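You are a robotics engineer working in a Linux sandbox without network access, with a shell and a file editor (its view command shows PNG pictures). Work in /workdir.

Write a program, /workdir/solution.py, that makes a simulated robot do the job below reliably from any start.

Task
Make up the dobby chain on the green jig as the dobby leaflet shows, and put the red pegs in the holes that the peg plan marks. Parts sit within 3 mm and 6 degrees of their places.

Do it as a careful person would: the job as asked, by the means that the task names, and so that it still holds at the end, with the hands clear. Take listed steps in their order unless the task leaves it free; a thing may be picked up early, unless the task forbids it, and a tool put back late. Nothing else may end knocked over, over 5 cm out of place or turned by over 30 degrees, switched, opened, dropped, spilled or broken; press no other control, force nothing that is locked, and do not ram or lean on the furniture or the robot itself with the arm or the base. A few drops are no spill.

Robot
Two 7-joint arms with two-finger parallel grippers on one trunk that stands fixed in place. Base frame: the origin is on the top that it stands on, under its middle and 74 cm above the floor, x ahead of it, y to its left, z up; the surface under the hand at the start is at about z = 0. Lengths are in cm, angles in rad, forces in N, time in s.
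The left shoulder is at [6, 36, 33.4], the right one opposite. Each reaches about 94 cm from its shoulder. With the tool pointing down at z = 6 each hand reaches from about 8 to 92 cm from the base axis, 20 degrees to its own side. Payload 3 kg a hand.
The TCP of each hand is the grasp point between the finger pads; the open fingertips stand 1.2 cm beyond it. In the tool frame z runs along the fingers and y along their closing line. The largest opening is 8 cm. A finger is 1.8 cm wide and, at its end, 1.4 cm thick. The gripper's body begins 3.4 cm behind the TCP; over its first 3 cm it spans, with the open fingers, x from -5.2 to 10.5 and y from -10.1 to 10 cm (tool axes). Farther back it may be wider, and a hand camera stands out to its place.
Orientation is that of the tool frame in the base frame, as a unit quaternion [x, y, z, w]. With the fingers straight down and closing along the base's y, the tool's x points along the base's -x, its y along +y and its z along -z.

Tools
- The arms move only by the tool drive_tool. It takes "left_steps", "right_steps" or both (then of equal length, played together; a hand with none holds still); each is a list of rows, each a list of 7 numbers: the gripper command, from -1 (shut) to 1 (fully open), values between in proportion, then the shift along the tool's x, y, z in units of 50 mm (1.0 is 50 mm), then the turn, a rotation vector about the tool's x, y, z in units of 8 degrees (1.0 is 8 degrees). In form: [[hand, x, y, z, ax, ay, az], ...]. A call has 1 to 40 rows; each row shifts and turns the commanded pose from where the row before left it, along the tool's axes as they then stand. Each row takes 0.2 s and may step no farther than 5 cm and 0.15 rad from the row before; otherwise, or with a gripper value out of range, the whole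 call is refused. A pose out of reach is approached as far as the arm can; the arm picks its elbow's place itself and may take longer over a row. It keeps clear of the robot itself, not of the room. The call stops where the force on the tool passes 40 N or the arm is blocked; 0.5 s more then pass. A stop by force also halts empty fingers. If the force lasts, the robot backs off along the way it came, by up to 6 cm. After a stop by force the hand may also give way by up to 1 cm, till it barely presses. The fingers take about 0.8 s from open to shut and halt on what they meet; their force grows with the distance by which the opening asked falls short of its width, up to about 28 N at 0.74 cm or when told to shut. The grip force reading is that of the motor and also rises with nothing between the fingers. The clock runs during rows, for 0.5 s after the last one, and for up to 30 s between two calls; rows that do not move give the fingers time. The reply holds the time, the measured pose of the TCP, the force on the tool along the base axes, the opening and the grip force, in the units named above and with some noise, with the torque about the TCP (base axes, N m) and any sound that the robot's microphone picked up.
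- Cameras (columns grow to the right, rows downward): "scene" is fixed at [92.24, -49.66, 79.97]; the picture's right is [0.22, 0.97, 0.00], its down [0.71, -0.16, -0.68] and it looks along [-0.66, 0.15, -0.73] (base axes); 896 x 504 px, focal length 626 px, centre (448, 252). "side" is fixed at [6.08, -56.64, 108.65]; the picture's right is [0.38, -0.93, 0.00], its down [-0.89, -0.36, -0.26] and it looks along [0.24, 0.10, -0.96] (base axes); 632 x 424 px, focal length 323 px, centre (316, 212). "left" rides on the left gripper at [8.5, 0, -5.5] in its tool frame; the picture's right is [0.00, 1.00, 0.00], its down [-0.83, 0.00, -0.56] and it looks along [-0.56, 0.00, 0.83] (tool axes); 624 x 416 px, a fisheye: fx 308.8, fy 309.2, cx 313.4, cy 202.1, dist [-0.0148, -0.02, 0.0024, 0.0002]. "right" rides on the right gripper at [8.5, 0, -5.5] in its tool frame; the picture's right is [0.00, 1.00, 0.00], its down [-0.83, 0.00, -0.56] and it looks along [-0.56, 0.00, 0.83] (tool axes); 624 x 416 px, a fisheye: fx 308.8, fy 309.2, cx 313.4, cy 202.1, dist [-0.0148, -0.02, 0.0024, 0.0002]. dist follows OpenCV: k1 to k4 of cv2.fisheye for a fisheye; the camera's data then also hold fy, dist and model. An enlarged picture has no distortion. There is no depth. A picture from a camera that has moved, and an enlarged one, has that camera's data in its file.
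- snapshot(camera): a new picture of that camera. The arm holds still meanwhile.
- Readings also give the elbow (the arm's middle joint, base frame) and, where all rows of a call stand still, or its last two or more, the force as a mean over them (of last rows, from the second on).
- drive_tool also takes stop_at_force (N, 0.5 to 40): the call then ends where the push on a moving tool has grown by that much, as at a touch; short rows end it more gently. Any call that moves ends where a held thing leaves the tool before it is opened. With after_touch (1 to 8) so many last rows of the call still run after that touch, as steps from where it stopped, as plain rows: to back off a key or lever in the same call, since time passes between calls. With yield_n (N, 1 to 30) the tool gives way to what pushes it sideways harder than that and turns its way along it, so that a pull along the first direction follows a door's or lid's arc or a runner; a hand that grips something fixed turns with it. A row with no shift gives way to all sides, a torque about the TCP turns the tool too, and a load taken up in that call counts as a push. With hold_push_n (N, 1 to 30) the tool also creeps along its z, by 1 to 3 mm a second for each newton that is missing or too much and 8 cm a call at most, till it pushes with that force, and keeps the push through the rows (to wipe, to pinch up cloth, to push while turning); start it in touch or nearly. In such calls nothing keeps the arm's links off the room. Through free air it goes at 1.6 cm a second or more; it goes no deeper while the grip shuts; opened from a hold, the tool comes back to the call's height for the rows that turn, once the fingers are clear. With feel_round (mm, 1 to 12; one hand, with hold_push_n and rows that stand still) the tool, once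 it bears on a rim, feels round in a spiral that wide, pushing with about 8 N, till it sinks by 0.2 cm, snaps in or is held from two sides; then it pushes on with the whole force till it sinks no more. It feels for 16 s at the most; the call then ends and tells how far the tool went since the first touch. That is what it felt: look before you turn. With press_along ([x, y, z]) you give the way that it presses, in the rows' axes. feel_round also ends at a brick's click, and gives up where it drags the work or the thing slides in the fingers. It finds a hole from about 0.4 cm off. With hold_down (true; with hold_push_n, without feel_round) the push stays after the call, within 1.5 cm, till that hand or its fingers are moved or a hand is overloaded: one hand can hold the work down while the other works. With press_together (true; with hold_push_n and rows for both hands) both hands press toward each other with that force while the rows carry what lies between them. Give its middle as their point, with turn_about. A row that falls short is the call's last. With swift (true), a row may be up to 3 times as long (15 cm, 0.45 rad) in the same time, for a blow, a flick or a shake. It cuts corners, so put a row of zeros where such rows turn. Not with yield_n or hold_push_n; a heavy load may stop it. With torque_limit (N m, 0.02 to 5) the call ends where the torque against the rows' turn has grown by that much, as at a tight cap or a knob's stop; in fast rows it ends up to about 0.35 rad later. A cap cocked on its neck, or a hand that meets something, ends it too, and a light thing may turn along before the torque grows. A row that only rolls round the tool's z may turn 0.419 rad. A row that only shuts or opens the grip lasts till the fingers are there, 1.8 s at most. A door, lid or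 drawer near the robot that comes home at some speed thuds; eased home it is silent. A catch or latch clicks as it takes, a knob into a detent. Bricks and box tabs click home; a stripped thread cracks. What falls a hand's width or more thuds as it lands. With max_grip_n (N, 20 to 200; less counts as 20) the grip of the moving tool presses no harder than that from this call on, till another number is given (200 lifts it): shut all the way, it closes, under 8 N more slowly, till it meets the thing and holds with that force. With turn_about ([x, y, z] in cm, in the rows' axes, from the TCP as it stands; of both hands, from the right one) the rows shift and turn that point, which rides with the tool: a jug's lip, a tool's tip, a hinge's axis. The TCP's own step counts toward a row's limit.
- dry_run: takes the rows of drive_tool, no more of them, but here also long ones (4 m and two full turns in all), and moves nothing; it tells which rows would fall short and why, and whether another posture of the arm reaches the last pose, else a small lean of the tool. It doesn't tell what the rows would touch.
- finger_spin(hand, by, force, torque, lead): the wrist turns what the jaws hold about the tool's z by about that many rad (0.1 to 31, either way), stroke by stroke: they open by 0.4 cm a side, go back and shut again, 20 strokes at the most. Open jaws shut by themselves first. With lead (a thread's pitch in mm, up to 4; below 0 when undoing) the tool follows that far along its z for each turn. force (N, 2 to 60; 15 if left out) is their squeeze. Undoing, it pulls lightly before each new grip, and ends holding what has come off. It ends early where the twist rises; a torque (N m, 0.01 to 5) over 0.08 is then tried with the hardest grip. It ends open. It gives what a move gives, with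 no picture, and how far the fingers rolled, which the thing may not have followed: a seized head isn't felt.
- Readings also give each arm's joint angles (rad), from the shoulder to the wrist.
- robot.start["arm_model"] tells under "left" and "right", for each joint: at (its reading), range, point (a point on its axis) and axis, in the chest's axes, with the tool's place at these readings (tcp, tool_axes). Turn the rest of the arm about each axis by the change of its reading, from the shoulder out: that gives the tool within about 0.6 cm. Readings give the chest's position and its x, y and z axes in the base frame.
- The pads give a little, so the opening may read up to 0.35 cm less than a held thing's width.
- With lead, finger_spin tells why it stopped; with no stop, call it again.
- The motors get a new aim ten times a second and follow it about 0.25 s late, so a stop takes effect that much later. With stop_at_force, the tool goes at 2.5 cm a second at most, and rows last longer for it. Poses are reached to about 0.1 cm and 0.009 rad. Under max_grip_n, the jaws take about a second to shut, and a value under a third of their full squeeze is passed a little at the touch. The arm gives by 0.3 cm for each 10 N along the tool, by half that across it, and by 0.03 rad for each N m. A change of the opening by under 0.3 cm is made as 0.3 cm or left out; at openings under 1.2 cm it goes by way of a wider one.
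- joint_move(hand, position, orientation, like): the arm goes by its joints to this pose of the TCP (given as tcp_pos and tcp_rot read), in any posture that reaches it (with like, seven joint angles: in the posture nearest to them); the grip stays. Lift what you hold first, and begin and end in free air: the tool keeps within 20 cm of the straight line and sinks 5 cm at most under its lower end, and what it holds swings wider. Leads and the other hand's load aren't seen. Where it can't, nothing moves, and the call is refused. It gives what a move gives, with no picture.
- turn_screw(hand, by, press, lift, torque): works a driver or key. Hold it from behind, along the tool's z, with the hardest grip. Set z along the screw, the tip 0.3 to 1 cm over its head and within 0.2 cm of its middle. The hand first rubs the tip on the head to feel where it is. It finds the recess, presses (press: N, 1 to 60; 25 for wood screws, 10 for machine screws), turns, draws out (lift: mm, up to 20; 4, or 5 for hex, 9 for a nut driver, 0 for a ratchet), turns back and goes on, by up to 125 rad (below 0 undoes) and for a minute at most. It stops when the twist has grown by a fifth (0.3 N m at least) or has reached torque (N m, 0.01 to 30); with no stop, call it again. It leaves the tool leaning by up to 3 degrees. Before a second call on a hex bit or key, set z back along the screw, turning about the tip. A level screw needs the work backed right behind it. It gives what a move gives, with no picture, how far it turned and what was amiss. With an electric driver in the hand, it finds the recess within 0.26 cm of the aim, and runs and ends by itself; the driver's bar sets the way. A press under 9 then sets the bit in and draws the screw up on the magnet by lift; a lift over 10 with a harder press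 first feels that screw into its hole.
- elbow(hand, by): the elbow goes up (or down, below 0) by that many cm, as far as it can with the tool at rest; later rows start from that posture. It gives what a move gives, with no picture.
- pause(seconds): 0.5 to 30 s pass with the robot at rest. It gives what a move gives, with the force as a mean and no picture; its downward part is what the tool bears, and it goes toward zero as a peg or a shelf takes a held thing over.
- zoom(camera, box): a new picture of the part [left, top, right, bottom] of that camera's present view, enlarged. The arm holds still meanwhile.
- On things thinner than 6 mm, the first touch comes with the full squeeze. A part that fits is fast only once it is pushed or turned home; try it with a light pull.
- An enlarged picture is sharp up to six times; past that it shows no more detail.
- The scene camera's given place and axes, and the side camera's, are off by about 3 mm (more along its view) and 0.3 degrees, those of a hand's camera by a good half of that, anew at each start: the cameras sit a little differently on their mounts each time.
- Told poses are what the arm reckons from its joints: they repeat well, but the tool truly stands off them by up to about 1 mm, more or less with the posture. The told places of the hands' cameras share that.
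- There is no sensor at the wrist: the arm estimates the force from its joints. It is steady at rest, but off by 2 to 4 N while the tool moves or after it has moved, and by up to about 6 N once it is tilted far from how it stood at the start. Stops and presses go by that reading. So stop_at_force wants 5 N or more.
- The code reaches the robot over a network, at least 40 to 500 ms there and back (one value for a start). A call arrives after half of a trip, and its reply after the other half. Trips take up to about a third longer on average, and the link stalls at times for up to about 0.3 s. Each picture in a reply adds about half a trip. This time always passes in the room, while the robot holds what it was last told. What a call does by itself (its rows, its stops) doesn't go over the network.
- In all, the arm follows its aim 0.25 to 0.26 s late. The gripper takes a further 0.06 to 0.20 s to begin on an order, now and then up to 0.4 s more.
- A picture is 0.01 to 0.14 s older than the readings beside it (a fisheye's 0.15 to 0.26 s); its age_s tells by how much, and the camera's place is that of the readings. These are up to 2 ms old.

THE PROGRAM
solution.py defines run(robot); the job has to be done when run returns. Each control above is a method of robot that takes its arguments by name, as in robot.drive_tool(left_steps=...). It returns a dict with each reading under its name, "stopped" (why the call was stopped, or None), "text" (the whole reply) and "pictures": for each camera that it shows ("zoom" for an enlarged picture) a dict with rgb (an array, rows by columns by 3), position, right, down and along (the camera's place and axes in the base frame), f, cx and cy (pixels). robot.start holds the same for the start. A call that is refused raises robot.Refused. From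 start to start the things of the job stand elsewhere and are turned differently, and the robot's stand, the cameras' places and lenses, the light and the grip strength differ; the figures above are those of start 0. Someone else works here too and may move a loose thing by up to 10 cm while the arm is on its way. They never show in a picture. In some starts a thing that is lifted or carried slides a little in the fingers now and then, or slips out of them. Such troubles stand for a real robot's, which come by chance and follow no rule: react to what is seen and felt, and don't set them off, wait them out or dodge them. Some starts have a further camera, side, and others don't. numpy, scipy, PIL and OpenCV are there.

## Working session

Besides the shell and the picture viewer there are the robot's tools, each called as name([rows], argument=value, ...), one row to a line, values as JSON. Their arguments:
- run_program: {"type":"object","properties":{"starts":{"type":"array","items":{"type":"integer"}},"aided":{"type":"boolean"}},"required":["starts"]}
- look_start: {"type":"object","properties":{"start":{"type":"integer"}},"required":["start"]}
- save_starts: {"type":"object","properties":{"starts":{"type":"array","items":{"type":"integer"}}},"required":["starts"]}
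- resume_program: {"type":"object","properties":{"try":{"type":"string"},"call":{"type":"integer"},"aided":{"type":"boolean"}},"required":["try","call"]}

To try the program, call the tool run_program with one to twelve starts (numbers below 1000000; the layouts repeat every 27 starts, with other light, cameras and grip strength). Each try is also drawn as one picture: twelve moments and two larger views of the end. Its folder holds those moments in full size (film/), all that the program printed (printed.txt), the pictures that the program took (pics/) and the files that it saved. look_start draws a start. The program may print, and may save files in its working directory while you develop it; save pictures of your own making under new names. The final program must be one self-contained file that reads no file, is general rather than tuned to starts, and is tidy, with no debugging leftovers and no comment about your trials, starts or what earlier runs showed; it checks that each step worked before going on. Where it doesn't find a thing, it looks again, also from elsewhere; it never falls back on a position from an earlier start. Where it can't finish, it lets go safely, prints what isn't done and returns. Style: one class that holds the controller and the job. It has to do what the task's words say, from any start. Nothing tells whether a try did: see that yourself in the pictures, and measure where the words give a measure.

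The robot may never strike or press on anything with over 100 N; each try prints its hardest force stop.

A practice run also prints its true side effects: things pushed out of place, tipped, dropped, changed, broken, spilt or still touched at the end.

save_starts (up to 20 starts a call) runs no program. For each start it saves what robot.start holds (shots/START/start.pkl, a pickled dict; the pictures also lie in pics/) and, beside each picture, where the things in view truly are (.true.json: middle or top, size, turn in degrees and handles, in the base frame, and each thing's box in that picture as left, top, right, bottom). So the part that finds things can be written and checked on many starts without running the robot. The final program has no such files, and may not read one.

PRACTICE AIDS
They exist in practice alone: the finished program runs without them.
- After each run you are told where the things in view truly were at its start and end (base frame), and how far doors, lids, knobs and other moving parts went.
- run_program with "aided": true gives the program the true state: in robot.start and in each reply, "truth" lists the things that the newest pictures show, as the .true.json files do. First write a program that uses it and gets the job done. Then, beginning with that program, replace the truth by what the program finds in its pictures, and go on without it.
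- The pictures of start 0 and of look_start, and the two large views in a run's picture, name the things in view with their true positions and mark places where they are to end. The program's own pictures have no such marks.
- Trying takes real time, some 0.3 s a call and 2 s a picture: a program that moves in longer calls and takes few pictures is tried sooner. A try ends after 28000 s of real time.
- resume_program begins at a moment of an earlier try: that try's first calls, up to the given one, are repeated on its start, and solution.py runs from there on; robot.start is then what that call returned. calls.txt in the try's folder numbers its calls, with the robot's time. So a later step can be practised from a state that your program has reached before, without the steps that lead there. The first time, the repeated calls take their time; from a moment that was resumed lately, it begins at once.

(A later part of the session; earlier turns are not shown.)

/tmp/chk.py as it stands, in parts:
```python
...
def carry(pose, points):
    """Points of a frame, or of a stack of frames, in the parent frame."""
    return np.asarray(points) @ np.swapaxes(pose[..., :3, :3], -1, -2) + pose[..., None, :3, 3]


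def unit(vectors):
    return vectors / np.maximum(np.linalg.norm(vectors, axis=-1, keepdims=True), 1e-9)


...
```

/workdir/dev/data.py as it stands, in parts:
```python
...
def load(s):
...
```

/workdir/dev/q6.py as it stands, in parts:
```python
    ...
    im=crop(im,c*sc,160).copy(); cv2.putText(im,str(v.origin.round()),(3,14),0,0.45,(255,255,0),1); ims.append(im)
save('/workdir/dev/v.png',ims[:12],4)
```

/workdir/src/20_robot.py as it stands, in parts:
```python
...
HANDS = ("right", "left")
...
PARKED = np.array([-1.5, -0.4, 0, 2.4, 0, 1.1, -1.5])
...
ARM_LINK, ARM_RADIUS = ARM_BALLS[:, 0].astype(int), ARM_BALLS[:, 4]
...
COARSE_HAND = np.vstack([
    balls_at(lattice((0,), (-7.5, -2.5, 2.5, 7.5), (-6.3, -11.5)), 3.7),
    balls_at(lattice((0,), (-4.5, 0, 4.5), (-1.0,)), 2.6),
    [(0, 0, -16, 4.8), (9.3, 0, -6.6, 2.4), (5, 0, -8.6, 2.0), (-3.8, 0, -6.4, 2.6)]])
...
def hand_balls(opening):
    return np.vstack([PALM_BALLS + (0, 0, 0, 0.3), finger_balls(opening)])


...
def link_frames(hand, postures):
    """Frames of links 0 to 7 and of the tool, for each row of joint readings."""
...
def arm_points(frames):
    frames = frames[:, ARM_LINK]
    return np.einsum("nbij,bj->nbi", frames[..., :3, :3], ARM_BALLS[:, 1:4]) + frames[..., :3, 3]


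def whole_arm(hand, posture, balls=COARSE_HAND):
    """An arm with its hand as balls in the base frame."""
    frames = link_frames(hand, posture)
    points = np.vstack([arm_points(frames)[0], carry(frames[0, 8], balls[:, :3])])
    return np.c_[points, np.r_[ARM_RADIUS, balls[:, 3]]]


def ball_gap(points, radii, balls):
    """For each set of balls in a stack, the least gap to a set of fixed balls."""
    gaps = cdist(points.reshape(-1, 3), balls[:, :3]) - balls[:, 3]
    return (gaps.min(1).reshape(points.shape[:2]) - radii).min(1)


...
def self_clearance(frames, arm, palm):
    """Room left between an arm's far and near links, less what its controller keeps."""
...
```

```bash
cd /workdir && cat src/50_finding.py; cat dev/dbg.py dev/q7.py dev/p2.py dev/p3.py
```

```text
# ---------------------------------------------------------------- finding things in pictures

def outline(view, pose, model, boxes):
    """Points along a model's visible contours, their outward normals and their pieces."""
    points, normals, owners, first = [], [], [], None
    for number, part in enumerate(model):
        corners = carry(pose, part.corners)
        if part.flat and unit(view.origin - corners[0]) @ pose[:3, 2] < 0.2:
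            continue
        cone = ConvexHull(np.vstack([view.origin, corners]), qhull_options="QJ")
        rim = (cone.simplices == 0).any(1)
        if not rim.any():
            continue
        start, end = corners[np.sort(cone.simplices[rim])[:, 1:].T - 1]
        lengths = np.linalg.norm(np.cross(end - start, unit(start - view.origin)), axis=1) + 1e-9
        reached = np.cumsum(lengths)
        along = np.arange(part.spacing / 2, reached[-1], part.spacing)
        edge = np.searchsorted(reached, along)
        spots = end[edge] + (start - end)[edge] * ((reached[edge] - along) / lengths[edge])[:, None]
        outward = cone.equations[rim, :3]
        free = np.ones(len(spots), bool)
        if first is None:
            first = outward
        elif not part.flat:
            free = ((spots - view.origin) @ first.T).max(1) > 0.06
        points.append(spots[free])
        normals.append(outward[edge][free])
        owners.append(np.full(free.sum(), number))
    if not points:
        return np.zeros((0, 3)), np.zeros((0, 3)), np.zeros(0, int)
    points, normals, owners = (np.concatenate(values) for values in (points, normals, owners))
    seen = visible(view, points, boxes)
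    return points[seen], normals[seen], owners[seen]


def edges_near(view, points, normals, colours, reach):
    """The offsets and strengths of the best few edges along each normal, and their tolerance."""
    pixel = np.linalg.norm(points - view.origin, axis=1) / view.focal[0]
    span = np.maximum(reach / 12, 1.2 * pixel)
    step = np.maximum(reach / 24, span / 3)
    steps = np.arange(-24, 25)
    offsets = steps * step[:, None]
    centre = project(view, points)
    rate = (project(view, points + 0.01 * normals) - centre) / 0.01

    def profile(image, gap, rows=slice(None)):
        places = (offsets + gap * span[:, None])[rows]
        return sample(image, centre[rows, None] + places[..., None] * rate[rows, None])

    inner, outer = profile(view.smooth, -1), profile(view.smooth, 1)
    change = np.linalg.norm(inner - outer, axis=-1) / (inner.mean((1, 2))[:, None] + 40)
    change = ndimage.gaussian_filter1d(change, 1.0, axis=1)
    agreement = np.zeros_like(change)
    for colour in set(colours):
        rows = colours == colour
        agreement[rows] = profile(view.maps[colour], -2, rows) - profile(view.maps[colour], 2, rows)
    strength = change / (change + 0.2) * (0.2 + 0.8 * ramp(agreement, 0, 0.4))
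    before, here, after = change[:, :-2], change[:, 1:-1], change[:, 2:]
    peaks = (here >= before) & (here > after) & (np.abs(offsets[:, 1:-1]) < reach + span[:, None])
    places = offsets[:, 1:-1] + step[:, None] * (before - after) / (2 * (before + after) - 4 * here - 1e-9)
    strength = np.where(peaks, strength[:, 1:-1], 0)
    best = np.argsort(-strength, axis=1)[:, :4]
    return (np.take_along_axis(np.where(peaks, places, 0), best, 1), np.take_along_axis(strength, best, 1),
            np.maximum(span, reach / 6))


def fit(views, pose, model, freedom, reaches, boxes=(), axes=np.eye(3)):
    """Shift and turn a model, about its origin, till its contours lie on edges in the pictures.

    freedom gives the doubt in each of three shifts (cm) and three turns (degrees) along the
    columns of axes; edges are sought within each of the reaches in turn. Returns the pose, the
    mean match of the contour points from 0 to 1 and their number.
    """
    scale = np.array(freedom) * np.r_[1, 1, 1, np.full(3, np.pi / 180)]
    basis = (np.kron(np.eye(2), axes) * scale)[:, scale > 0]
    random = np.random.default_rng(0)
    total = np.zeros(basis.shape[1])
    names = np.array([part.colour for part in model])
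    quality = count = 0
    for reach in reaches:
        found = []
        for view in views:
            points, normals, owners = outline(view, pose, model, boxes)
            if len(points):
                rates = np.c_[normals, np.cross(points - pose[:3, 3], normals)] @ basis
                found.append((rates, *edges_near(view, points, normals, names[owners], reach)))
        if not found:
            return Record(pose=pose, quality=0.0, count=0)
        rates, places, strengths, tolerance = (np.concatenate(values) for values in zip(*found))
        count, rows = len(rates), np.arange(len(rates))
        trials = random.normal(size=(40, len(total))) * np.minimum(1, 0.4 * reach / (rates.std(0) + 1e-9))
        trials[0] = 0
        for width in (3, 2, 1.4, 1, 1, 1):
            misses = places - (trials @ rates.T)[..., None]
            closeness = 1 / (1 + (misses / (width * tolerance[:, None])) ** 2)
            chosen = (strengths * closeness).argmax(2)
            near = np.take_along_axis(closeness, chosen[..., None], 2)[..., 0]
            match = strengths[rows, chosen] * near
            weights = match * near / (width * tolerance) ** 2
            normal = (weights[:, None] * rates.T) @ rates + 0.5 * np.eye(len(total))
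            pull = (weights * places[rows, chosen]) @ rates - 0.5 * total
            trials = np.linalg.solve(normal, pull[..., None])[..., 0]
        best = np.argmax(match.sum(1) - 0.5 * ((trials + total) ** 2).sum(1))
        total, quality = total + trials[best], match[best].mean()
        way = basis @ trials[best]
        pose = shift(*way[:3]) @ pose
        pose[:3, :3] = Rotation.from_rotvec(way[3:]).as_matrix() @ pose[:3, :3]
    return Record(pose=pose, quality=quality, count=count)


def ground_height(points, supports):
    """The height of the highest support under each point."""
    height = np.zeros(points.shape[:-1])
    for b in supports:
        local = (points - b.pose[:3, 3]) @ b.pose[:3, :3]
        over = np.all(np.abs(local[..., :2]) < b.half[:2], -1)
        height[over] = np.maximum(height[over], b.pose[2, 3] + b.half[2])
    return height


def chart(views, xs, ys, cell, boxes=(), supports=()):
    """A grid over the table, with the weight that each view has in each cell."""
    x, y = np.meshgrid(np.arange(*xs, cell), np.arange(*ys, cell), indexing="ij")
    points = np.stack([x, y, 0 * x], -1)
    points[..., 2] = ground_height(points, supports)
    stride = max(1, int(0.6 / cell))
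    coarse = points[::stride, ::stride] + (0, 0, 1.2)
    weights = []
    for view in views:
        steep = ramp(-unit(coarse - view.origin)[..., 2], 0.45, 1.0)
        weight = cv2.erode((steep * visible(view, coarse, boxes)).astype(np.float32), np.ones((3, 3)))
        weights.append(np.kron(weight, np.ones((stride, stride), np.float32))[:len(x), :x.shape[1]])
    return Record(points=points, cell=cell, views=views, weights=weights)


def sweep(grid, colour, height):
    """How much each cell, at this height over its ground, has the colour in the views that see it."""
    total = np.zeros(grid.points.shape[:2], np.float32)
    for view, weight in zip(grid.views, grid.weights):
        if weight.any():
            part = ndimage.find_objects((weight > 0).astype(int))[0]
            pixels = project(view, grid.points[part] + (0, 0, height))
            total[part] += weight[part] * sample(view.maps[colour], pixels)
    return total / np.maximum(sum(grid.weights), 0.1)


def patches(grid, image, size, rim, yaws, least, most, open_back=False):
    """Poses of the best rectangles of this size that are filled in the image and have an empty rim."""
    half = int((np.hypot(*size) / 2 + 1.5 * rim) / grid.cell)
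    x, y = np.mgrid[-half:half + 1, -half:half + 1] * grid.cell
    scores = []
    for yaw in np.radians(yaws):
        along, across = x * np.cos(yaw) + y * np.sin(yaw), y * np.cos(yaw) - x * np.sin(yaw)
        outside = np.maximum(np.abs(along) - size[0] / 2, np.abs(across) - size[1] / 2)
        inside = ramp(outside, grid.cell / 2, -grid.cell / 2)
        around = (outside > rim / 3) & (outside < rim * 4 / 3) & ~(open_back & (along > size[0] / 2))
        scores.append(cv2.filter2D(image, -1, inside / inside.sum() - around / around.sum(),
                                   borderType=cv2.BORDER_CONSTANT))
    best, yaw = np.max(scores, 0), np.array(yaws)[np.argmax(scores, 0)]
    poses = []
    while len(poses) < most and best.max() > least:
        cell = np.unravel_index(best.argmax(), best.shape)
        poses.append(shift(*grid.points[cell]) @ turn("z", yaw[cell]))
        local = (grid.points - poses[-1][:3, 3]) @ poses[-1][:3, :3]
        best[np.all(np.abs(local[..., :2]) < np.array(size) * 0.6 + 0.5, -1)] = 0
    return poses


def colour_share(views, kind, pose, boxes):
    """How much the middle of a part in this pose shows the part's colour."""
    corners = MODELS[kind][0].corners
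    points = carry(pose, (corners + corners.mean(0)) / 2)
    shares = [sample(view.maps[COLOURS[kind]], project(view, points)[None])[0, visible(view, points, boxes)]
              for view in views]
    return np.concatenate(shares + [[0.0]]).mean()


def match(views, kind, pose, freedom, reaches, boxes, axes=np.eye(3)):
    """Fit a part; its quality counts the colour as well as the contours."""
    if kind == "peg":
        freedom = np.array(freedom) * np.r_[1, 1, 1, np.abs(pose[:3, 2] @ axes) < 0.9]
    found = fit(views, pose, MODELS[kind], freedom, reaches, boxes, axes)
    found.quality *= ramp(colour_share(views, kind, found.pose, boxes), 0, 0.7) * ramp(found.count, 0, 20)
    return found


def held_part(view, tool, load):
    """The pose of a part in the fingers, or None where the picture doesn't make it out.

    The pose that is believed stands unless one in which the part has slid fits clearly better.
    """
    play, axes = 4 * (load.width > 3), tool[:3, :3]
    firm = match([view], load.kind, tool @ inverse(load.pose), (0.15, 0.1, 0.15, play, 3, play),
                 (0.3, 0.12, 0.06), (), axes)
    firm.quality *= 1.2
    matches = [firm]
    for pitch in (0,) if firm.quality > 0.4 else (0, -45, -20, 20, 45):
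        pose = tool @ shift(z=0.7) @ turn("y", pitch) @ shift(z=-0.7) @ inverse(load.pose)
        matches.append(match([view], load.kind, pose, (0.5, 0.15, 0.5, play, 8, play),
                             (0.8, 0.3, 0.12, 0.06), (), axes))
    best = max(matches, key=lambda found: found.quality)
    return best.pose if best.quality > 0.3 else None


def facing(views, pose, boxes):
    """The views that look down on a spot."""
    point = pose[None, :3, 3] + (0, 0, 0.8)
    return [view for view in views if unit(view.origin - point)[0, 2] > 0.5 and visible(view, point, boxes)[0]]


def resting_poses(grid, kind, most, blank=()):
    """Poses in which parts of this kind may rest where the grid shows their colour."""
    poses = []
    for height, size, rests in RESTS[kind]:
        image = sweep(grid, COLOURS[kind], height) * (box_distance(grid.points, blank) > 0)
        yaws = range(0, 180, 180 if size[0] == size[1] else 3 if kind == "lag" else 15)
        for spot in patches(grid, image, size, 0.6, yaws, 0.2, most):
            poses += [spot @ rest for rest in rests if lowest(kind, spot @ rest) > -0.1]
    return poses


def distinct(kind, matches, most):
    """The best matches that don't overlap; a part counts as upright unless another way fits better."""
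    kept = []
    for found in sorted(matches, key=lambda m: -m.quality * (1.4 if kind == "lag" and m.pose[2, 2] > 0.9 else 1)):
        middle = carry(found.pose, MODELS[kind][0].corners).mean(0, keepdims=True)
        taken = [b for other in kept for b in moved(other.pose, BODIES[kind])]
        if found.quality > 0.3 and len(kept) < most and box_distance(middle, taken)[0] > 0.5:
            kept.append(found)
    return kept


def find_jig(views):
    grid = chart(views, (0, 60), (-80, 50), 0.5)
    spots = patches(grid, sweep(grid, "green", 1.8), (20.5, 24.4), 3, range(-12, 13, 6), 0.4, 1)
    return spots[0] @ shift(0.85) if spots else None


def find_cards(views, jig):
    """The leaflet and the peg plan, by the lower edges of their faces."""
    x, y = jig[:2, 3]
    grid = chart(views, (x + 10, x + 42), (y - 54, y + 46), 0.4, FIXTURES[1:])
    pale, cards = sweep(grid, "pale", 0.3), {}
    for name, (_, wide) in CARD_SIZES.items():
        for spot in patches(grid, pale, (3, wide), 2, range(-36, 37, 3), 0.2, 1, open_back=True):
            found = fit(views, spot @ shift(-1.5), MODELS[name], (1.5, 1.5, 0, 0, 0, 5), (2.5, 1.0, 0.4), FIXTURES[1:])
            if found.quality > 0.35:
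                cards[name] = found.pose
                pale[np.abs(carry(inverse(found.pose), grid.points)[..., 1]) < wide / 2 + 1] = 0
    return cards


def find_racks(views, jig):
    x, y = jig[:2, 3]
    grid = chart(views, (x - 28, x + 28), (y - 54, y + 20), 0.4, FIXTURES[1:])
    spots = patches(grid, sweep(grid, "brown", 2.3), (21, 7.9), 1.2, range(0, 180, 5), 0.3, 2)
    return [fit(views, spot, MODELS["rack"], (1, 1, 0, 0, 0, 4), (1.0, 0.4), FIXTURES[1:]).pose for spot in spots]


def read_marks(view, plan):
    """Which holes the plan marks, by row and column, or None unless every mark is plain to see."""
    points = carry(plan, PLAN_MARKS[:, None] + ring(0.7, 0) @ CARD_FACE[:3, :3].T)
    red = sample(view.maps["red"], project(view, points)).mean(1)
    if visible(view, points).all() and np.all(np.abs(red - 0.5) > 0.25) and red.max() > 0.5:
        return red.reshape(4, 6) > 0.5
    return None


def settled(kind, pose, supports):
    """A measured pose made exact where it is all but one of the ways to rest on flat ground."""
    ground = ground_height(pose[None, :3, 3], supports)[0]
    for rest in [rest for _, _, rests in RESTS[kind] for rest in rests]:
        spun = pose @ (np.array([turn("z", yaw) for yaw in range(360)]) if kind == "peg" else np.eye(4)[None])
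        near = spun[np.argmax(spun[:, 2, :3] @ rest[2, :3])]
        way = near[:3, :3] @ rest[:3, :3].T
        if way[2, 2] > np.cos(np.radians(1.5 if kind == "lag" else 6)) and abs(pose[2, 3] - ground - rest[2, 3]) < 0.35:
            exact = turn("z", np.degrees(np.arctan2(way[1, 0], way[0, 0]))) @ rest
            exact[:3, 3] = *pose[:2, 3], ground + rest[2, 3]
            return exact
    return shift(z=max(0.0, -lowest(kind, pose))) @ pose


# Spots round the jig over which the table is surveyed.
SURVEY_SPOTS = ((0, 0), (12, -16), (12, -41), (-14, -42), (-16, -17), (-16, 8), (-12, 32), (10, 34), (12, 9))




# ================================================================ development add-on
import pickle, time, traceback
np.set_printoptions(precision=2, suppress=True, linewidth=200)
DBG = Record(n=0, out=None, views=None, truth={}, me=None, shots=0, deep=0, stops=[])


def log(*a):
    print(f"[{DBG.n}]", *a, file=DBG.out, flush=True)


def brief(pose):
    return f"{pose[:3, 3]} z{pose[:3, 2]} yaw{np.degrees(np.arctan2(pose[1, 0], pose[0, 0])):.1f}"


_call = DobbyChain.call
def call(self, control, **arguments):
    DBG.n += 1
    try:
        r = _call(self, control, **arguments)
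    except self.robot.Refused as e:
        log("!! refused", control, e, np.array(arguments.get("like", [])), self.posture(arguments.get("hand", "right"))); raise
    hand = arguments.get("hand") or arguments.get("camera") or ("left" if "left_steps" in arguments else "right")
    if control in ("drive_tool", "joint_move"):
        extra = {k: v for k, v in arguments.items() if k in ("stop_at_force", "feel_round")}
        log("   ", control[:5], hand, len(arguments.get(hand + "_steps", [])), extra or "", np.array(r[hand + "_tcp_pos"]), "w", r[hand + "_width"],
            "F", np.array(r[hand + "_contact_force"]), "t", r["time"], r["stopped"] or "")
        if "short" in r["text"]:
            log("!! short", r["text"][r["text"].index("short") - 40:][:200])
        if r["stopped"] and not extra:
            DBG.stops.append((DBG.n, r["stopped"][:50]))
    if control in ("zoom", "snapshot"):
        DBG.truth = r.get("truth", [])
    return r
DobbyChain.call = call

_develop = DobbyChain.develop
def develop(self, hand, view, tool):
    view = _develop(self, hand, view, tool)
    view.n = DBG.n
    d = {k: v for k, v in vars(view).items() if k not in ("maps", "smooth", "rgb")}
    d.update(hand=hand, tool=tool, cast=self.cast[hand], truth=DBG.truth, width=self.width(hand), error=self.camera_error[hand], load=self.load[hand],
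             jpg=cv2.imencode(".jpg", view.rgb[..., ::-1], [cv2.IMWRITE_JPEG_QUALITY, 96, cv2.IMWRITE_JPEG_SAMPLING_FACTOR, cv2.IMWRITE_JPEG_SAMPLING_FACTOR_444])[1])
    pickle.dump(("view", d), DBG.views); DBG.views.flush()
    return view
DobbyChain.develop = develop

NAMES = {"lag": "dobby lag", "link": "brass link", "peg": "dobby peg"}
def versus(kind, pose):
    near = [t for t in DBG.truth if t["name"] == NAMES[kind] and np.linalg.norm(np.array(t["centre"]) - pose[:3, 3]) < 2]
    t = min(near, key=lambda t: np.linalg.norm(np.array(t["centre"]) - pose[:3, 3]), default=None)
    return "" if t is None else f"| err {pose[:3, 3] - t['centre']} tyaw {t.get('yaw')} ttilt {t.get('tilt')}"

_fit = fit
def fit(views, pose, model, freedom, reaches, boxes=(), axes=np.eye(3)):
    r = _fit(views, pose, model, freedom, reaches, boxes, axes)
    if not DBG.deep:
        name = next((k for k, m in MODELS.items() if m is model), "top" if model is LAG_TOP else "pads")
        way, spin = difference(pose, r.pose)
        log("  fit", name, f"q{r.quality:.2f} n{r.count} moved", way, np.degrees(spin), versus(name, r.pose) if name in NAMES else "")
        pickle.dump(("fit", dict(n=DBG.n, views=[getattr(v, "n", -1) for v in views], name=name, pose=pose, freedom=freedom, reaches=reaches, boxes=boxes, axes=axes, result=r.pose)), DBG.views)
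    return r

def wrap(name, before=None, after=None, deep=False):
    inner = getattr(DobbyChain, name)
    def outer(self, *a, **k):
        log(name, before(self, *a) if before else "")
        t = time.process_time(); DBG.deep += deep
        try:
            r = inner(self, *a, **k)
        except RuntimeError as e:
            log("!!", name, e); raise
        finally:
            DBG.deep -= deep
        if after:
            log(name, f"done {time.process_time() - t:.1f}s", after(self, r, *a))
        return r
    setattr(DobbyChain, name, outer)

def keep(self):
    pickle.dump(("state", dict(n=DBG.n, **{k: getattr(self, k) for k in ("jig", "tall", "low", "parts", "places", "load", "active", "cast", "camera_error")},
                               reading={k: v for k, v in self.reading.items() if k != "pictures"})), DBG.views); DBG.views.flush()
    return ""

def listing(self, *a):
    keep(self)
    return "".join(f"\n      {p.kind} {brief(p.pose)} {'SEATED' if p.place else ''}" for p in self.parts)

def plan(st):
    return f"{st.hand} w{st.grasp.width} pitch{np.degrees(np.arccos(np.clip(-st.grasp.pose[2, 2], -1, 1))):.0f} gap{st.gap:.2f} tool {brief(st.tool)}"

wrap("calibrate", lambda s, h: h, lambda s, r, h: f"{s.cast[h]} {s.camera_error[h]}")
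wrap("locate_jig", None, lambda s, r: brief(r))
wrap("read_plan", None, lambda s, r, p: r.astype(int).tolist())
wrap("blind_spot_views", None, lambda s, r, *a: len(r))
wrap("survey", None, listing, deep=True)
wrap("inspect", lambda s, p: f"{p.kind} {brief(p.pose)}", lambda s, r, p: f"{brief(p.pose)} {versus(p.kind, p.pose)}")
wrap("next_pick", lambda s, k: k + keep(s), lambda s, r, k: brief(r[0].pose) + " " + plan(r[1]))
wrap("pick")
wrap("gauge", None, lambda s, r, h, *a: f"tool in part {brief(s.load[h].pose)}")
wrap("hand_over", lambda s, *a: keep(s))
wrap("insert", lambda s, h, st: f"{st.place.pose[:3, 3]} {plan(st)}" + keep(s), lambda s, r, *a: r)
wrap("sight", None, lambda s, r, h, p: f"target-place {(r - p.pose)[:3, 3]} held-target {(s.held(h) - r)[:3, 3]}")
wrap("set_down", lambda s, h, st: st and plan(st))


def run(robot):
    DBG.out, DBG.views = open("dbg.txt", "w"), open("views.pkl", "wb")
    me = DobbyChain(robot)
    try:
        me.work()
    except Exception:
        print(traceback.format_exc()[-900:])
    print("calls", DBG.n, "time", me.reading["time"], "cpu", round(time.process_time()), "stops", DBG.stops[:3], "feels", open("dbg.txt").read().count("feel_round"))
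    DBG.out.close(); DBG.views.close()
exec(open('/workdir/dev/d3.py').read())
import re
D=[]
for r in ('21','22','0'):
    for o in pickle.load(open(f'runs/017_start{r}/dry.pkl','rb')):
        m=re.search(r'\(row (\d+): ([^;]*); short by ([\d.]+)',o['text']); h=o['h']; P=o['poses']
        if not m: D.append(Record(h=h,why='ok',q=None)); continue
        k=int(m.group(1)); p=P[k].copy(); p[:3,3]-=unit(P[k][:3,3]-P[k-1][:3,3])*float(m.group(3))
        q=o['q']
        for t in [*P[1:k:3],p]:
            if not np.isnan(q[0]): q=follow(h,q,t)[0]
        D.append(Record(h=h,why=m.group(2),k=k,short=float(m.group(3)),p=p,q=q,other=o['other'],text=o['text']))
pickle.dump(D,open('dev/dry.pkl','wb'))
from collections import Counter
print(Counter((d.h,d.why,d.q is not None and bool(np.isfinite(d.q[0]))) for d in D))
exec(open('/workdir/dev/data.py').read())
exec(''.join(open(f).read() for f in sorted(glob.glob('/workdir/src/[6-8]*.py'))))
def state(s):
    d=pickle.load(open(f'/workdir/dev/state{s}.pkl','rb')); c=DobbyChain(Record(start=d['reading'])); vars(c).update(d); return c
def desc(k,g): return f"{g.width}/{np.degrees(np.arccos(-g.pose[2,2])):.0f}"
if __name__=='__main__':
  for s in [int(a) for a in sys.argv[1:]]:
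    c=state(s); txt=f'{s}:'; t0=time.time()
    for kind in KINDS:
        while c.open_places(kind):
            t=time.time()
            try: part,st=c.next_pick(kind)
            except RuntimeError as e:
                txt+=f"\n  FAIL {e} {[(p.pose[:3,3],p.pose[2,:3]) for p in c.parts if p.kind==kind and not p.place]} t{time.time()-t:.0f}"
                for p in c.parts:
                    if p.kind==kind and not p.place: p.place=c.open_places(kind)[0]; p.pose=p.place.pose
                break
            hand,g=st.hand,st.grasp; chain=f"{hand[0]}{desc(kind,g)}"; c.active=hand
            while True:
                step=next(filter(None,(c.way_on(hand,kind,g,n) for n in WAYS)))
                if hasattr(step,'place'): break
                if hasattr(step,'pose'): chain+=f'>rest{step.pose[:3,3]}'; step.place=None; break
                hand,g=OTHER[hand],step.grasp; g.penalty=0; chain+=f">{hand[0]}{desc(kind,g)}"
            if st.price>2.5 or time.time()-t>8: txt+=f"\n  {kind} {part.pose[:3,3]} up{part.pose[2,2]:.1f} {chain} tilt{np.degrees(np.arccos(-st.tool[2,2])):.0f} gap{st.gap:.2f}/{step.gap:.2f} price{st.price:.1f} strain{st.strain:.1f} t{time.time()-t:.0f}"
            part.place=step.place; part.pose=(step.place or step).pose
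    print(txt,'\n  total',round(time.time()-t0),flush=True)
exec(open('/workdir/dev/p2.py').read().split("if __name__")[0])
s,x,y=int(sys.argv[1]),float(sys.argv[2]),float(sys.argv[3])
c=state(s); part=min(c.parts,key=lambda p:np.hypot(*p.pose[:2,3]-(x,y))); kind=part.kind
for p in c.parts:
    if KINDS.index(p.kind)<KINDS.index(kind): p.place=c.open_places(p.kind)[0]; p.pose=p.place.pose
c.parts=[p for p in c.parts if p.kind!=kind or p is part]
print(part.pose[:3].round(2).tolist())
boxes=c.obstacles(but=[part]); O=[o for g in GRASPS[kind] for r in (0,-7,7,-13,13) for o in tool_options(kind,g,part.pose[None],boxes,0,r)]
print(len(O),'options')
for h in HANDS:
    ik=[o for o in O if len(postures_for(h,o.tool))]; best=[]
    for o in ik:
        q=postures_for(h,o.tool); best.append(c.room(h,q,PALM_BALLS,close=True).max())
    ok=[o for o,b in zip(ik,best) if b>0]; S=[o for o in ok if c.stance(h,kind,o,boxes)]
    print(h,'ik',len(ik),'room',len(ok),max(best,default=None),'stance',len(S),sorted({(desc(kind,o.grasp),*[int(bool(c.way_on(h,kind,o.grasp,n))) for n in WAYS]) for o in S[:25]}))
if len(sys.argv)>4:
  h=sys.argv[4]
  for o in O:
    q=postures_for(h,o.tool)
    if not len(q): continue
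    r=c.room(h,q,PALM_BALLS,close=True)
    if r.max()<-0.3: continue
    b=q[r.argmax()]; txt=f"{desc(kind,o.grasp)} z{o.tool[:3,2]} x{o.tool[:3,0]} {r.max():.1f} {b} |"
    for dz in (2,3.8,6,8,10):
        b=follow(h,b,shift(z=dz)@o.tool)[0]
        if np.isnan(b[0]): txt+=' nan'; break
        txt+=f" {c.room(h,[b],PALM_BALLS,close=True)[0]:.1f}/{c.room(h,[b],laden(kind,o.grasp))[0]:.1f}"
    print(txt)
```

```bash
cd /workdir && cat dev/exp_dry.py dev/d3.py dev/build.sh dev/lg.sh; cat > dev/q8.py <<'E'
exec(open('/workdir/dev/d3.py').read())
D=pickle.load(open('dev/dry.pkl','rb'))
from collections import Counter
print(Counter((d.h,d.why,d.q is not None and bool(np.isfinite(d.q[0]))) for d in D))
L=[d for d in D if d.h=='left' and d.q is not None and np.isfinite(d.q[0]) and 'body' in d.why]
for d in L[::12]:
    print(d.p[:3,3].round(1), d.p[:3,2].round(2), d.p[:3,0].round(2), d.k, d.short, np.round(d.other,2) if d.other is not None else None)
E
python3 dev/q8.py
```

```text
import re, pickle, time
def run(robot):
    s=DobbyChain(robot); out=[]; rng=np.random.default_rng(int(abs(robot.start['left_tcp_pos'][0])*100))
    T=s.tool('left')
    if T[0,3]>30: s.line('left',shift(-4,0,42-T[2,3])@T,4)
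    s.tall=[card_zone(-200,200)]
    for h in HANDS:
        n=0
        while n<110:
            b=rng.uniform(-110,75) if h=='right' and rng.random()<.35 else rng.uniform(-30,60)
            tilt=rng.uniform(0,58); lean=b+rng.uniform(-60,60)
            R=turn('z',lean)@turn('y',tilt)@turn('z',rng.uniform(0,360))@DOWN
            u=turn('z',b)[:3,0]; z=rng.uniform(1.3,8)
            if (carry(shift(0,0,z)@R,PALM_BALLS[:,:3])[:,2]-PALM_BALLS[:,3]).min()<0: continue
            P=shift(*(np.array([6,-36,15])+27*u))@R; A=shift(*(np.array([6,-36,z])+25*u))@R; G=shift(*(np.array([6,-36,z])+7*u))@R
            q=s.free_postures(h,P,COARSE_HAND)
            if not len(q): continue
            q=q[0 if rng.random()<.6 else rng.integers(len(q))]
            if awkwardness(q)[0]>4.5: continue
            try: s.travel(h,q)
            except RuntimeError as e: print(e); continue
            poses=np.concatenate([between(s.tool(h),A,5),between(A,G,37)[1:]])
            steps=inverse(poses[:-1])@poses[1:]
            rows=np.c_[np.full(40,-0.4),steps[:,:3,3]/5,Rotation.from_matrix(steps[:,:3,:3]).as_rotvec(degrees=True)/8].tolist()
            t=robot.dry_run(**{h+'_steps':rows})['text']; n+=1
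            out.append(dict(h=h,poses=poses,q=s.posture(h),other=s.posture(OTHER[h]),text=t))
    pickle.dump(out,open('dry.pkl','wb')); print(len(out))
exec(open('/workdir/dev/data.py').read())
exec(''.join(open(f).read() for f in sorted(glob.glob('/workdir/src/[6-8]*.py'))))
_C={}
def runlog(name):
    if name not in _C:
        f=open(f'/workdir/runs/{name}/views.pkl','rb'); L=Record(views={},fits=[],states=[])
        while True:
            try: k,d=pickle.load(f)
            except Exception: break
            if k=='view': L.views[d['n']]=d
            elif k=='fit': L.fits.append(Record(**d))
            else: L.states.append(d)
        _C[name]=L
    return _C[name]
def view(name,n):
    v=Record(**runlog(name).views[n]); v.rgb=np.ascontiguousarray(cv2.imdecode(v.jpg,1)[...,::-1])
    v.smooth=cv2.GaussianBlur(v.rgb.astype(np.float32),(0,0),0.7); v.maps=colour_maps(v.rgb,v.cast)
    v.blocks=hand_blocks(v.tool,v.width)
    return v
def restore(name,n):
    d=[s for s in runlog(name).states if s['n']<=n][-1]; c=DobbyChain(Record(start=d['reading'])); vars(c).update(d); return c
def draw(v,pose,model,im=None,col=(0,255,255),sc=1,boxes=()):
    if im is None: im=cv2.resize(v.rgb,None,fx=sc,fy=sc,interpolation=cv2.INTER_CUBIC)
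    P,N,O=outline(v,pose,model,boxes)
    for a,b in (project(v,P)+.5)*sc-.5: cv2.circle(im,(int(round(a*8)),int(round(b*8))),8,col,-1,cv2.LINE_AA,3)
    return im
def model_of(n): return LAG_TOP if n=='top' else PADS if n=='pads' else MODELS[n]
def crop(im,c,r):
    im=cv2.copyMakeBorder(im,r,r,r,r,cv2.BORDER_CONSTANT); x,y=np.clip(np.round(c).astype(int),0,np.array(im.shape[1::-1])-2*r); return im[y:y+2*r,x:x+2*r]
#!/bin/bash
cd /workdir; cat src/*.py "$@" > solution.py
#!/bin/bash
# lg.sh run from to : log lines between call numbers, without chatter
awk -v a=$2 -v b=$3 '/^\[/{n=substr($1,2)+0} n>=a&&n<=b' /workdir/runs/$1/dbg.txt | grep -v -E "^(left|right)_|\] (gauge|sight|pick) $" | sed -E 's/stopped in row ([0-9]+) \((left|right) hand\): the force on the tool changed.*/TOUCH r\1/; s/ +/ /g' | cut -c1-${4:-170}
Counter({('left', "the arm would meet the robot's body", True): 302, ('right', "the arm would meet the robot's body", False): 122, ('right', 'joint 4 at its end (1 is at the shoulder)', False): 89, ('right', "the arm would meet the robot's body", True): 83, ('left', 'the arm would meet the other arm', True): 25, ('right', 'joint 4, 7 at its end (1 is at the shoulder)', False): 21, ('right', 'joint 2, 4 at its end (1 is at the shoulder)', False): 6, ('right', 'joint 1, 4 at its end (1 is at the shoulder)', False): 5, ('right', 'joint 4 at its end (1 is at the shoulder)', True): 2, ('right', 'joint 4, 7 at its end (1 is at the shoulder)', True): 2, ('left', 'the arm would meet the other arm', False): 2, ('left', "the arm would meet the robot's body", False): 1})
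[ 21.5 -28.3   5.5] [-0.16  0.05 -0.99] [-0.86  0.48  0.16] 20 0.3 [-1.53 -0.4   0.03  2.4   0.01  1.1  -1.51]
[ 21.6 -27.    6. ] [-0.29  0.1  -0.95] [-0.77  0.57  0.29] 19 0.5 [-1.52 -0.4   0.02  2.4   0.01  1.1  -1.51]
[ 16.5 -25.3   4.4] [-0.06 -0.69 -0.73] [ 0.11 -0.73  0.68] 25 0.5 [-1.52 -0.4   0.01  2.4   0.01  1.1  -1.51]
[ 16.  -26.3   5.6] [-0.02 -0.49 -0.87] [ 0.53  0.73 -0.43] 27 0.4 [-1.51 -0.4   0.01  2.4   0.01  1.1  -1.5 ]
[ 19.  -39.3   6.5] [-0.49 -0.42 -0.77] [ 0.83 -0.49 -0.27] 28 0.4 [-1.51 -0.4   0.01  2.4   0.    1.1  -1.5 ]
[ 21.9 -35.5   3.4] [-0.58 -0.07 -0.81] [ 0.08  0.99 -0.15] 23 0.4 [-1.51 -0.4   0.01  2.4   0.    1.1  -1.5 ]
[ 14.7 -23.8   4.7] [-0.06 -0.17 -0.98] [ 0.19  0.97 -0.18] 25 0.5 [-1.51 -0.4   0.    2.4   0.    1.1  -1.5 ]
[ 20.8 -37.3   1.4] [-0.1  -0.02 -1.  ] [ 0.99 -0.12 -0.09] 25 0.4 [-1.5 -0.4  0.   2.4  0.   1.1 -1.5]
[ 17.8 -30.5   5.3] [-0.73 -0.23 -0.64] [-0.21 -0.82  0.54] 29 0.5 [-1.5 -0.4  0.   2.4  0.   1.1 -1.5]
[ 16.2 -25.7   1.5] [-0.45 -0.43 -0.78] [-0.76 -0.28  0.59] 26 0.5 [-1.53 -0.4   0.03  2.4   0.01  1.1  -1.5 ]
[ 14.  -27.2   7.7] [-0.42 -0.55 -0.72] [ 0.67  0.36 -0.66] 31 0.4 [-1.53 -0.4   0.02  2.4   0.01  1.1  -1.5 ]
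[ 23.7 -25.9   4.8] [-0.03 -0.   -1.  ] [ 0.34 -0.94 -0.01] 14 0.4 [-1.52 -0.4   0.02  2.4   0.01  1.1  -1.5 ]
[ 23.5 -26.3   5.9] [-0.07 -0.04 -1.  ] [ 0.71 -0.7  -0.02] 15 0.5 [-1.52 -0.4   0.02  2.4   0.01  1.1  -1.5 ]
[ 18.1 -33.    3.5] [-0.7  -0.18 -0.69] [-0.7   0.35  0.62] 30 0.5 [-1.52 -0.4   0.02  2.4   0.01  1.1  -1.5 ]
[ 19.4 -21.1   7.4] [-0.05 -0.14 -0.99] [-0.7  -0.71  0.13] 15 0.5 [-1.52 -0.4   0.02  2.4   0.01  1.1  -1.5 ]
[ 22.3 -31.2   5. ] [-0.36 -0.04 -0.93] [ 0.18  0.98 -0.11] 21 0.5 [-1.52 -0.4   0.01  2.4   0.    1.1  -1.5 ]
[ 23.5 -32.1   4.8] [-0.32  0.19 -0.93] [0.31 0.95 0.09] 19 0.4 [-1.5 -0.4  0.   2.4  0.   1.1 -1.5]
[ 19.3 -29.1   4.8] [-0.13 -0.64 -0.76] [-0.24 -0.72  0.65] 25 0.5 [-1.53 -0.4   0.03  2.4   0.02  1.1  -1.52]
[ 20.2 -32.8   3.1] [-0.28 -0.44 -0.85] [-0.86  0.51  0.02] 26 0.5 [-1.52 -0.4   0.02  2.4   0.01  1.1  -1.51]
[ 23.3 -30.9   1.6] [-0.27 -0.11 -0.96] [-0.78 -0.56  0.28] 19 0.5 [-1.52 -0.4   0.01  2.4   0.01  1.1  -1.51]
[ 19.3 -29.4   4.5] [-0.05 -0.36 -0.93] [ 0.99 -0.13 -0.01] 25 0.3 [-1.51 -0.4   0.01  2.4   0.01  1.1  -1.51]
[ 16.8 -30.8   7.2] [-0.68 -0.34 -0.65] [ 0.41  0.55 -0.73] 31 0.5 [-1.51 -0.4   0.01  2.4   0.01  1.1  -1.51]
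[ 18.1 -29.    4.9] [-0.28 -0.55 -0.79] [ 0.3   0.73 -0.61] 27 0.5 [-1.51 -0.4   0.    2.4   0.    1.1  -1.51]
[ 16.  -25.6   7.8] [ 0.09 -0.78 -0.61] [ 0.99 -0.02  0.17] 26 0.4 [-1.5 -0.4  0.   2.4  0.   1.1 -1.5]
[ 20.3 -34.7   2.1] [-0.25 -0.09 -0.97] [ 0.92 -0.34 -0.21] 26 0.4 [-1.5 -0.4  0.   2.4  0.   1.1 -1.5]
[ 13.8 -25.6   5.9] [-0.54 -0.49 -0.69] [ 0.14 -0.86  0.5 ] 29 0.5 [-1.5 -0.4  0.   2.4  0.   1.1 -1.5]
```

```bash
cd /workdir && cat > dev/q9.py <<'E'
exec(open('/workdir/dev/d3.py').read())
from scipy.optimize import least_squares
D=pickle.load(open('dev/dry.pkl','rb'))
L=[d for d in D if d.h=='left' and d.q is not None and np.isfinite(d.q[0]) and 'body' in d.why]
P=np.array([d.p for d in L]); Q=np.array([d.q for d in L])
# which of my balls is nearest to the foot column
F=link_frames('left',Q); arm=arm_points(F)
other=whole_arm('right',PARKED)
n01=(ARM_LINK<2).sum()
for name,balls in (('coarse',COARSE_HAND),('fine',hand_balls(2.4))):
    pts=carry(P,balls[:,:3]); g=ball_gap(pts,balls[:,3],other[:n01]); print(name,np.percentile(g,[0,5,25,50,75,95,100]).round(2))
# radial distance of tool-frame points from the column axis
def loc(P):
    # nearest point of the column axis, as direction in the tool frame
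    d=np.c_[6-P[:,0,3],-36-P[:,1,3],0*P[:,0,3]]
    return np.einsum('nij,ni->nj',P[:,:3,:3],unit(d)),np.linalg.norm(d,axis=1)
u,R=loc(P)
import matplotlib; matplotlib.use('Agg'); import matplotlib.pyplot as plt
fig,ax=plt.subplots(2,2,figsize=(14,10))
az=np.degrees(np.arctan2(np.abs(u[:,1]),u[:,0])); el=np.degrees(np.arcsin(u[:,2]))
s=ax[0,0].scatter(az,el,c=R,cmap='jet'); plt.colorbar(s)
s=ax[0,1].scatter(el,R,c=az,cmap='jet'); plt.colorbar(s)
s=ax[1,0].scatter(el,R,c=P[:,2,3],cmap='jet'); plt.colorbar(s)
s=ax[1,1].scatter(el,R,c=np.degrees(np.arctan2(P[:,1,3]+36,P[:,0,3]-6)),cmap='jet'); plt.colorbar(s)
plt.tight_layout(); plt.savefig('dev/v.png',dpi=70)
E
python3 dev/q9.py
```

```text
coarse [0.98 2.75 3.37 3.7  4.   4.39 4.65]
fine [0.68 3.12 3.58 3.89 4.31 4.87 5.89]Traceback (most recent call last):
  File "/workdir/dev/q9.py", line 18, in <module>
    import matplotlib; matplotlib.use('Agg'); import matplotlib.pyplot as plt
    ^^^^^^^^^^^^^^^^^
ModuleNotFoundError: No module named 'matplotlib'
```

```bash
cd /workdir && cat > dev/q9.py <<'E'
exec(open('/workdir/dev/d3.py').read())
from scipy.optimize import least_squares
D=pickle.load(open('dev/dry.pkl','rb'))
L=[d for d in D if d.h=='left' and d.q is not None and np.isfinite(d.q[0]) and 'body' in d.why]
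P=np.array([d.p for d in L]); Q=np.array([d.q for d in L])
d=np.c_[6-P[:,0,3],-36-P[:,1,3],0*P[:,0,3]]
u,R=np.einsum('nij,ni->nj',P[:,:3,:3],unit(d)),np.linalg.norm(d,axis=1)
az=np.degrees(np.arctan2(np.abs(u[:,1]),u[:,0])); el=np.degrees(np.arcsin(u[:,2]))
print('R by az (rows: 0=camera toward column) and el')
for a in range(0,180,20):
    print(a,end=': ')
    for e in range(-10,60,10):
        m=(az>=a)&(az<a+20)&(el>=e)&(el<e+10)
        print(f"{R[m].min():5.1f}-{R[m].max():4.1f}({m.sum():2d})" if m.any() else ' '*14,end=' ')
    print()
def gaps(x,P):
    S=x[3:].reshape(-1,4); S=np.vstack([S,S*(1,-1,1,1)])
    pts=carry(P,S[:,:3]); 
    r=np.hypot(pts[...,0]-6-x[0],pts[...,1]+36); dz=np.maximum(x[1]-pts[...,2],0)
    return (np.hypot(r,dz)-S[:,3]-x[2]*pts[...,2]*0.01)
best=None; rng=np.random.default_rng(0)
for n in (3,4,5,6):
  best=None
  for t in range(12):
    S=np.array([(0,7,-7,13),(0,0,0,12),(8,0,-7,12),(0,0,-13,15),(0,3,-7,14),(0,3,0,11)][:n],float)+rng.normal(0,1.5,(n,4))
    x0=np.r_[0,0,0,S.ravel()]
    r=least_squares(lambda x:np.r_[gaps(x,P).min(1),0.02*(x-x0)],x0,loss='soft_l1',f_scale=.2)
    if best is None or r.cost<best.cost: best=r
  g=gaps(best.x,P).min(1); print(n,np.percentile(g,[0,2,10,50,90,98,100]).round(2),best.x[:3].round(2),best.x[3:].reshape(-1,4).round(1).tolist(),np.bincount(gaps(best.x,P).argmin(1)%n))
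E
OMP_NUM_THREADS=1 python3 dev/q9.py
```

```text
R by az (rows: 0=camera toward column) and el
0:                 19.5-21.0(11)  17.0-19.8( 8)  16.0-18.3( 4)  13.5-16.0( 4)  11.0-12.9( 3)                
20:                 18.0-20.5(10)  14.9-19.0( 7)  13.8-16.0( 6)  14.5-14.8( 3)  12.5-13.0( 7)  12.5-12.5( 1) 
40:                 16.5-19.0(12)  15.0-17.0( 7)  15.0-16.4( 7)  14.5-15.0( 2)  13.0-14.5( 8)                
60:                 19.0-20.4( 7)  17.4-18.0( 7)  15.0-18.0(13)  15.0-15.5( 6)  14.5-15.0( 5)  14.5-14.5( 1) 
80:                 19.8-20.5( 8)  18.4-19.4( 6)  17.4-18.0( 6)  15.5-16.4( 6)  15.0-15.5( 3)  14.5-14.5( 2) 
100:                 18.5-20.0( 6)  16.3-19.4( 6)  15.3-17.9( 7)  15.4-16.5( 4)  14.9-15.0( 5)                
120:                 15.5-18.8( 9)  14.5-17.9(13)  13.5-16.4( 5)  14.0-15.5( 7)  13.8-13.9( 2)                
140:                 15.0-15.5( 8)  13.5-15.0(15)  12.5-14.4( 6)  12.5-14.4( 3)  12.0-12.8( 2)                
160:                 14.5-15.5(10)  14.0-14.8( 8)  12.8-13.9( 7)  11.5-12.5( 4)  11.5-12.0( 4)  12.0-12.0( 1) 
3 [-2.25 -0.79 -0.45 -0.    0.45  1.21  1.72] [-0.23  0.   -3.44] [[0.1, 7.5, -3.9, 13.3], [0.7, -0.4, -5.4, 16.7], [10.4, -1.0, -6.7, 11.4]] [173  77  52]
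4 [-2.32 -0.6  -0.28  0.    0.24  0.38  0.69] [-0.31 -0.   -2.19] [[-0.0, 8.1, -4.9, 13.1], [-0.1, -4.9, 0.7, 11.8], [10.4, -1.0, -6.7, 11.3], [-5.7, -1.7, -4.1, 10.3]] [133  65  55  49]
5 [-2.32 -0.6  -0.28  0.    0.24  0.38  0.69] [-0.31  0.   -2.19] [[-0.0, 8.1, -4.9, 13.1], [-0.1, -4.9, 0.7, 11.8], [10.4, -1.0, -6.7, 11.3], [-1.5, 0.6, -11.8, 14.3], [-5.7, 1.7, -4.1, 10.3]] [133  65  55   0  49]
6 [-2.25 -0.59 -0.28  0.01  0.24  0.38  0.69] [-0.33  0.   -2.1 ] [[-0.0, 8.1, -5.0, 13.1], [0.1, -4.7, 0.4, 12.0], [10.6, -1.0, -6.8, 11.2], [-0.6, 0.1, -14.9, 14.6], [-5.7, 1.7, -4.1, 10.3], [-1.1, 6.1, 2.1, 9.8]] [131  47  54   0  49  21]
```

```bash
cd /workdir && cat > dev/q10.py <<'E'
exec(open('/workdir/dev/d3.py').read())
D=pickle.load(open('dev/dry.pkl','rb'))
S=np.array([[0,8.1,-4.9,13.1],[0,4.9,0.7,11.8],[10.4,1.0,-6.7,11.3],[-5.7,1.7,-4.1,10.3]]); S=np.vstack([S,S*(1,-1,1,1)])
def gaps(P):
    pts=carry(P,S[:,:3]); return np.hypot(pts[...,0]-5.69,pts[...,1]+36)-S[:,3]+0.022*pts[...,2]
for h in HANDS:
  for why in ('body','joint 4','other arm'):
    L=[d for d in D if d.h==h and d.q is not None and why in d.why]
    if not L: continue
    P=np.array([d.p for d in L]); g=gaps(P).min(1); b=np.degrees(np.arctan2(P[:,1,3]+36,P[:,0,3]-6))
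    m=b>-45
    print(h,why,m.sum(),np.percentile(g[m],[0,5,25,50,75,95,100]).round(2))
    if why=='other arm':
        for d in L[::3]:
            if np.isfinite(d.q[0]):
                fr=link_frames('left',d.q); o=whole_arm('right',d.other)
                print('   ',d.p[:3,3].round(1),d.p[:3,2].round(2),ball_gap(arm_points(fr),ARM_RADIUS,o).round(1),ball_gap(carry(fr[:,8],COARSE_HAND[:,:3]),COARSE_HAND[:,3],o).round(1))
L=[d for d in D if d.h=='right' and d.q is not None and 'body' in d.why and np.isfinite(d.q[0])]
for d in L[::4]:
    fr=link_frames('right',d.q); arm=arm_points(fr); g=gaps(d.p[None])[0]
    print(d.p[:3,3].round(1),d.p[:3,2].round(2),g.min().round(1),g.argmin()%4,self_clearance(fr,arm,carry(fr[:,8],COARSE_HAND[:,:3])).round(1),d.q.round(2))
E
OMP_NUM_THREADS=1 python3 dev/q10.py; python3 dev/p3.py 0 18.5 -32.5; python3 dev/p3.py 11 18.8 -32
```

```text
right body 185 [-3.5  -1.09 -0.28  0.02  0.38  7.25 10.8 ]
right joint 4 101 [-1.62 -0.29  0.27  1.73  3.39  5.92 10.28]
left body 303 [-2.31 -0.41 -0.17 -0.02  0.13  0.3   0.68]
left other arm 27 [-3.58 -3.32 -0.21  0.39  1.61  3.55  6.58]
    [ 20.8 -31.4   8. ] [-0.15  0.06 -0.99] [-0.4] [3.6]
    [ 18.5 -25.4   6.3] [ 0.   -0.01 -1.  ] [0.9] [3.7]
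    [ 16.1 -28.    7.6] [-0.33 -0.37 -0.87] [4.8] [0.2]
    [ 21.9 -31.9   6.7] [-0.08 -0.05 -1.  ] [-0.1] [4.8]
    [ 24.4 -31.8   5.7] [-0.37  0.02 -0.93] [1.7] [7.8]
    [ 22.3 -27.2   7.2] [-0.43  0.21 -0.88] [2.2] [4.3]
    [ 23.9 -35.9   5.5] [-0.11  0.03 -0.99] [0.1] [3.4]
    [ 23.9 -35.3   7.1] [-0.46 -0.19 -0.87] [-0.] [6.2]
[ 22.6 -23.3   3.1] [-0.4  -0.05 -0.92] 7.0 3 [-2.8] [ 1.81 -1.17 -1.95  2.89 -1.39  1.19 -2.78]
[  6.6 -51.    4.6] [ 0.51  0.49 -0.7 ] -0.4 1 [-2.] [-0.79  0.26 -0.92  2.95  0.8   0.95 -0.18]
[ 14.7 -26.3   4.2] [-0.7  -0.35 -0.63] -0.3 1 [-1.2] [0.49 0.22 0.16 2.92 0.15 0.89 0.19]
[ 17.9 -30.8   5.4] [-0.73  0.05 -0.68] 0.2 1 [-0.8] [ 1.7  -0.66 -1.96  2.95 -0.7   1.04 -3.48]
[ 20.4 -35.6   4.6] [-0.65 -0.09 -0.76] 0.3 1 [-2.1] [-1.63  0.84  1.23  2.91 -1.05  1.26  0.02]
[ 19.6 -43.4   3.5] [-0.69 -0.14 -0.71] -0.5 0 [-1.1] [ 1.49  0.96 -1.08  2.89  0.96  1.09 -1.76]
[ 15.  -29.7   4.7] [-0.81  0.12 -0.57] -1.3 1 [-2.5] [ 2.09 -0.47 -2.21  2.97 -0.3   0.9  -3.42]
[ 19.5 -24.1   7.6] [-0.36 -0.31 -0.88] 4.5 1 [-3.3] [ 1.92 -0.7  -1.6   2.99 -0.95  1.05 -3.03]
[ 21.9 -32.1   3.2] [-0.52  0.37 -0.77] -0.2 2 [-0.4] [-0.2   0.16  0.19  2.99  0.57  0.66 -0.56]
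[ 16.3 -27.3   7.8] [-0.79 -0.26 -0.55] 0.3 1 [0.4] [ 1.94  0.54 -1.2   2.84  0.67  1.33  1.54]
[ 22.9 -31.3   2.8] [-0.22 -0.6  -0.77] -0.2 0 [-0.2] [ 0.49  0.2   0.02  2.96 -0.72  0.69 -0.56]
[ 15.9 -26.8   7.8] [-0.59 -0.61 -0.54] -0.1 1 [0.1] [ 0.68  0.16  0.08  2.85 -0.04  1.14  1.03]
[ 19.7 -29.9   7.8] [-0.51 -0.54 -0.67] -0.3 1 [-0.1] [-1.13 -0.19  1.83  2.94  0.05  0.99  1.89]
[ 15.1 -24.2   7.6] [-0.75 -0.   -0.66] 0.8 2 [-2.1] [ 1.77 -1.01 -1.9   2.95 -0.84  1.19 -0.15]
[  8.3 -48.8   4.2] [-0.4  0.6 -0.7] -1.2 1 [-1.9] [-2.19  0.25  0.82  2.97 -0.55  0.89 -0.1 ]
[  3.8 -56.2   7.9] [-0.4   0.3  -0.86] 5.1 0 [-4.] [-0.24 -0.5  -1.44  3.   -1.12  1.06 -2.77]
[ 30.8 -41.1   8.7] [-0.27  0.12 -0.95] 8.6 0 [-2.] [ 1.   -1.19 -1.67  2.86 -1.28  1.32 -3.25]
[ 15.5 -27.9   5.8] [-0.68 -0.16 -0.71] 1.0 3 [-3.4] [-1.45  1.17  1.2   2.94 -1.12  1.45 -2.69]
[ 14.8 -23.8   6.6] [-0.31 -0.72 -0.61] 0.2 1 [0.4] [-0.67  1.24  1.25  2.75 -1.05  1.76 -3.29]
[ 13.3 -24.1   7.6] [-0.59 -0.5  -0.63] 0.1 1 [0.1] [0.42 0.08 0.44 2.93 0.12 1.02 0.49]
[ 18.8 -26.3   6.5] [-0.74  0.17 -0.65] 0.0 0 [0.4] [ 0.44  0.1  -0.13  2.94  0.51  0.96 -2.03]
[[-0.0, 0.06, -1.0, 18.56], [-0.0, -1.0, -0.06, -32.53], [-1.0, 0.0, 0.0, 0.6]]
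19 options
right ik 19 room 0 -2.1642411956646326 stance 0 []
left ik 19 room 0 -2.462025843643745 stance 0 []
[[-0.0, -0.07, -1.0, 18.79], [0.0, -1.0, 0.07, -32.0], [-1.0, 0.0, 0.0, 0.6]]
15 options
right ik 15 room 0 -1.7761903243555528 stance 0 []
left ik 15 room 0 -2.0759144604283155 stance 0 []
```

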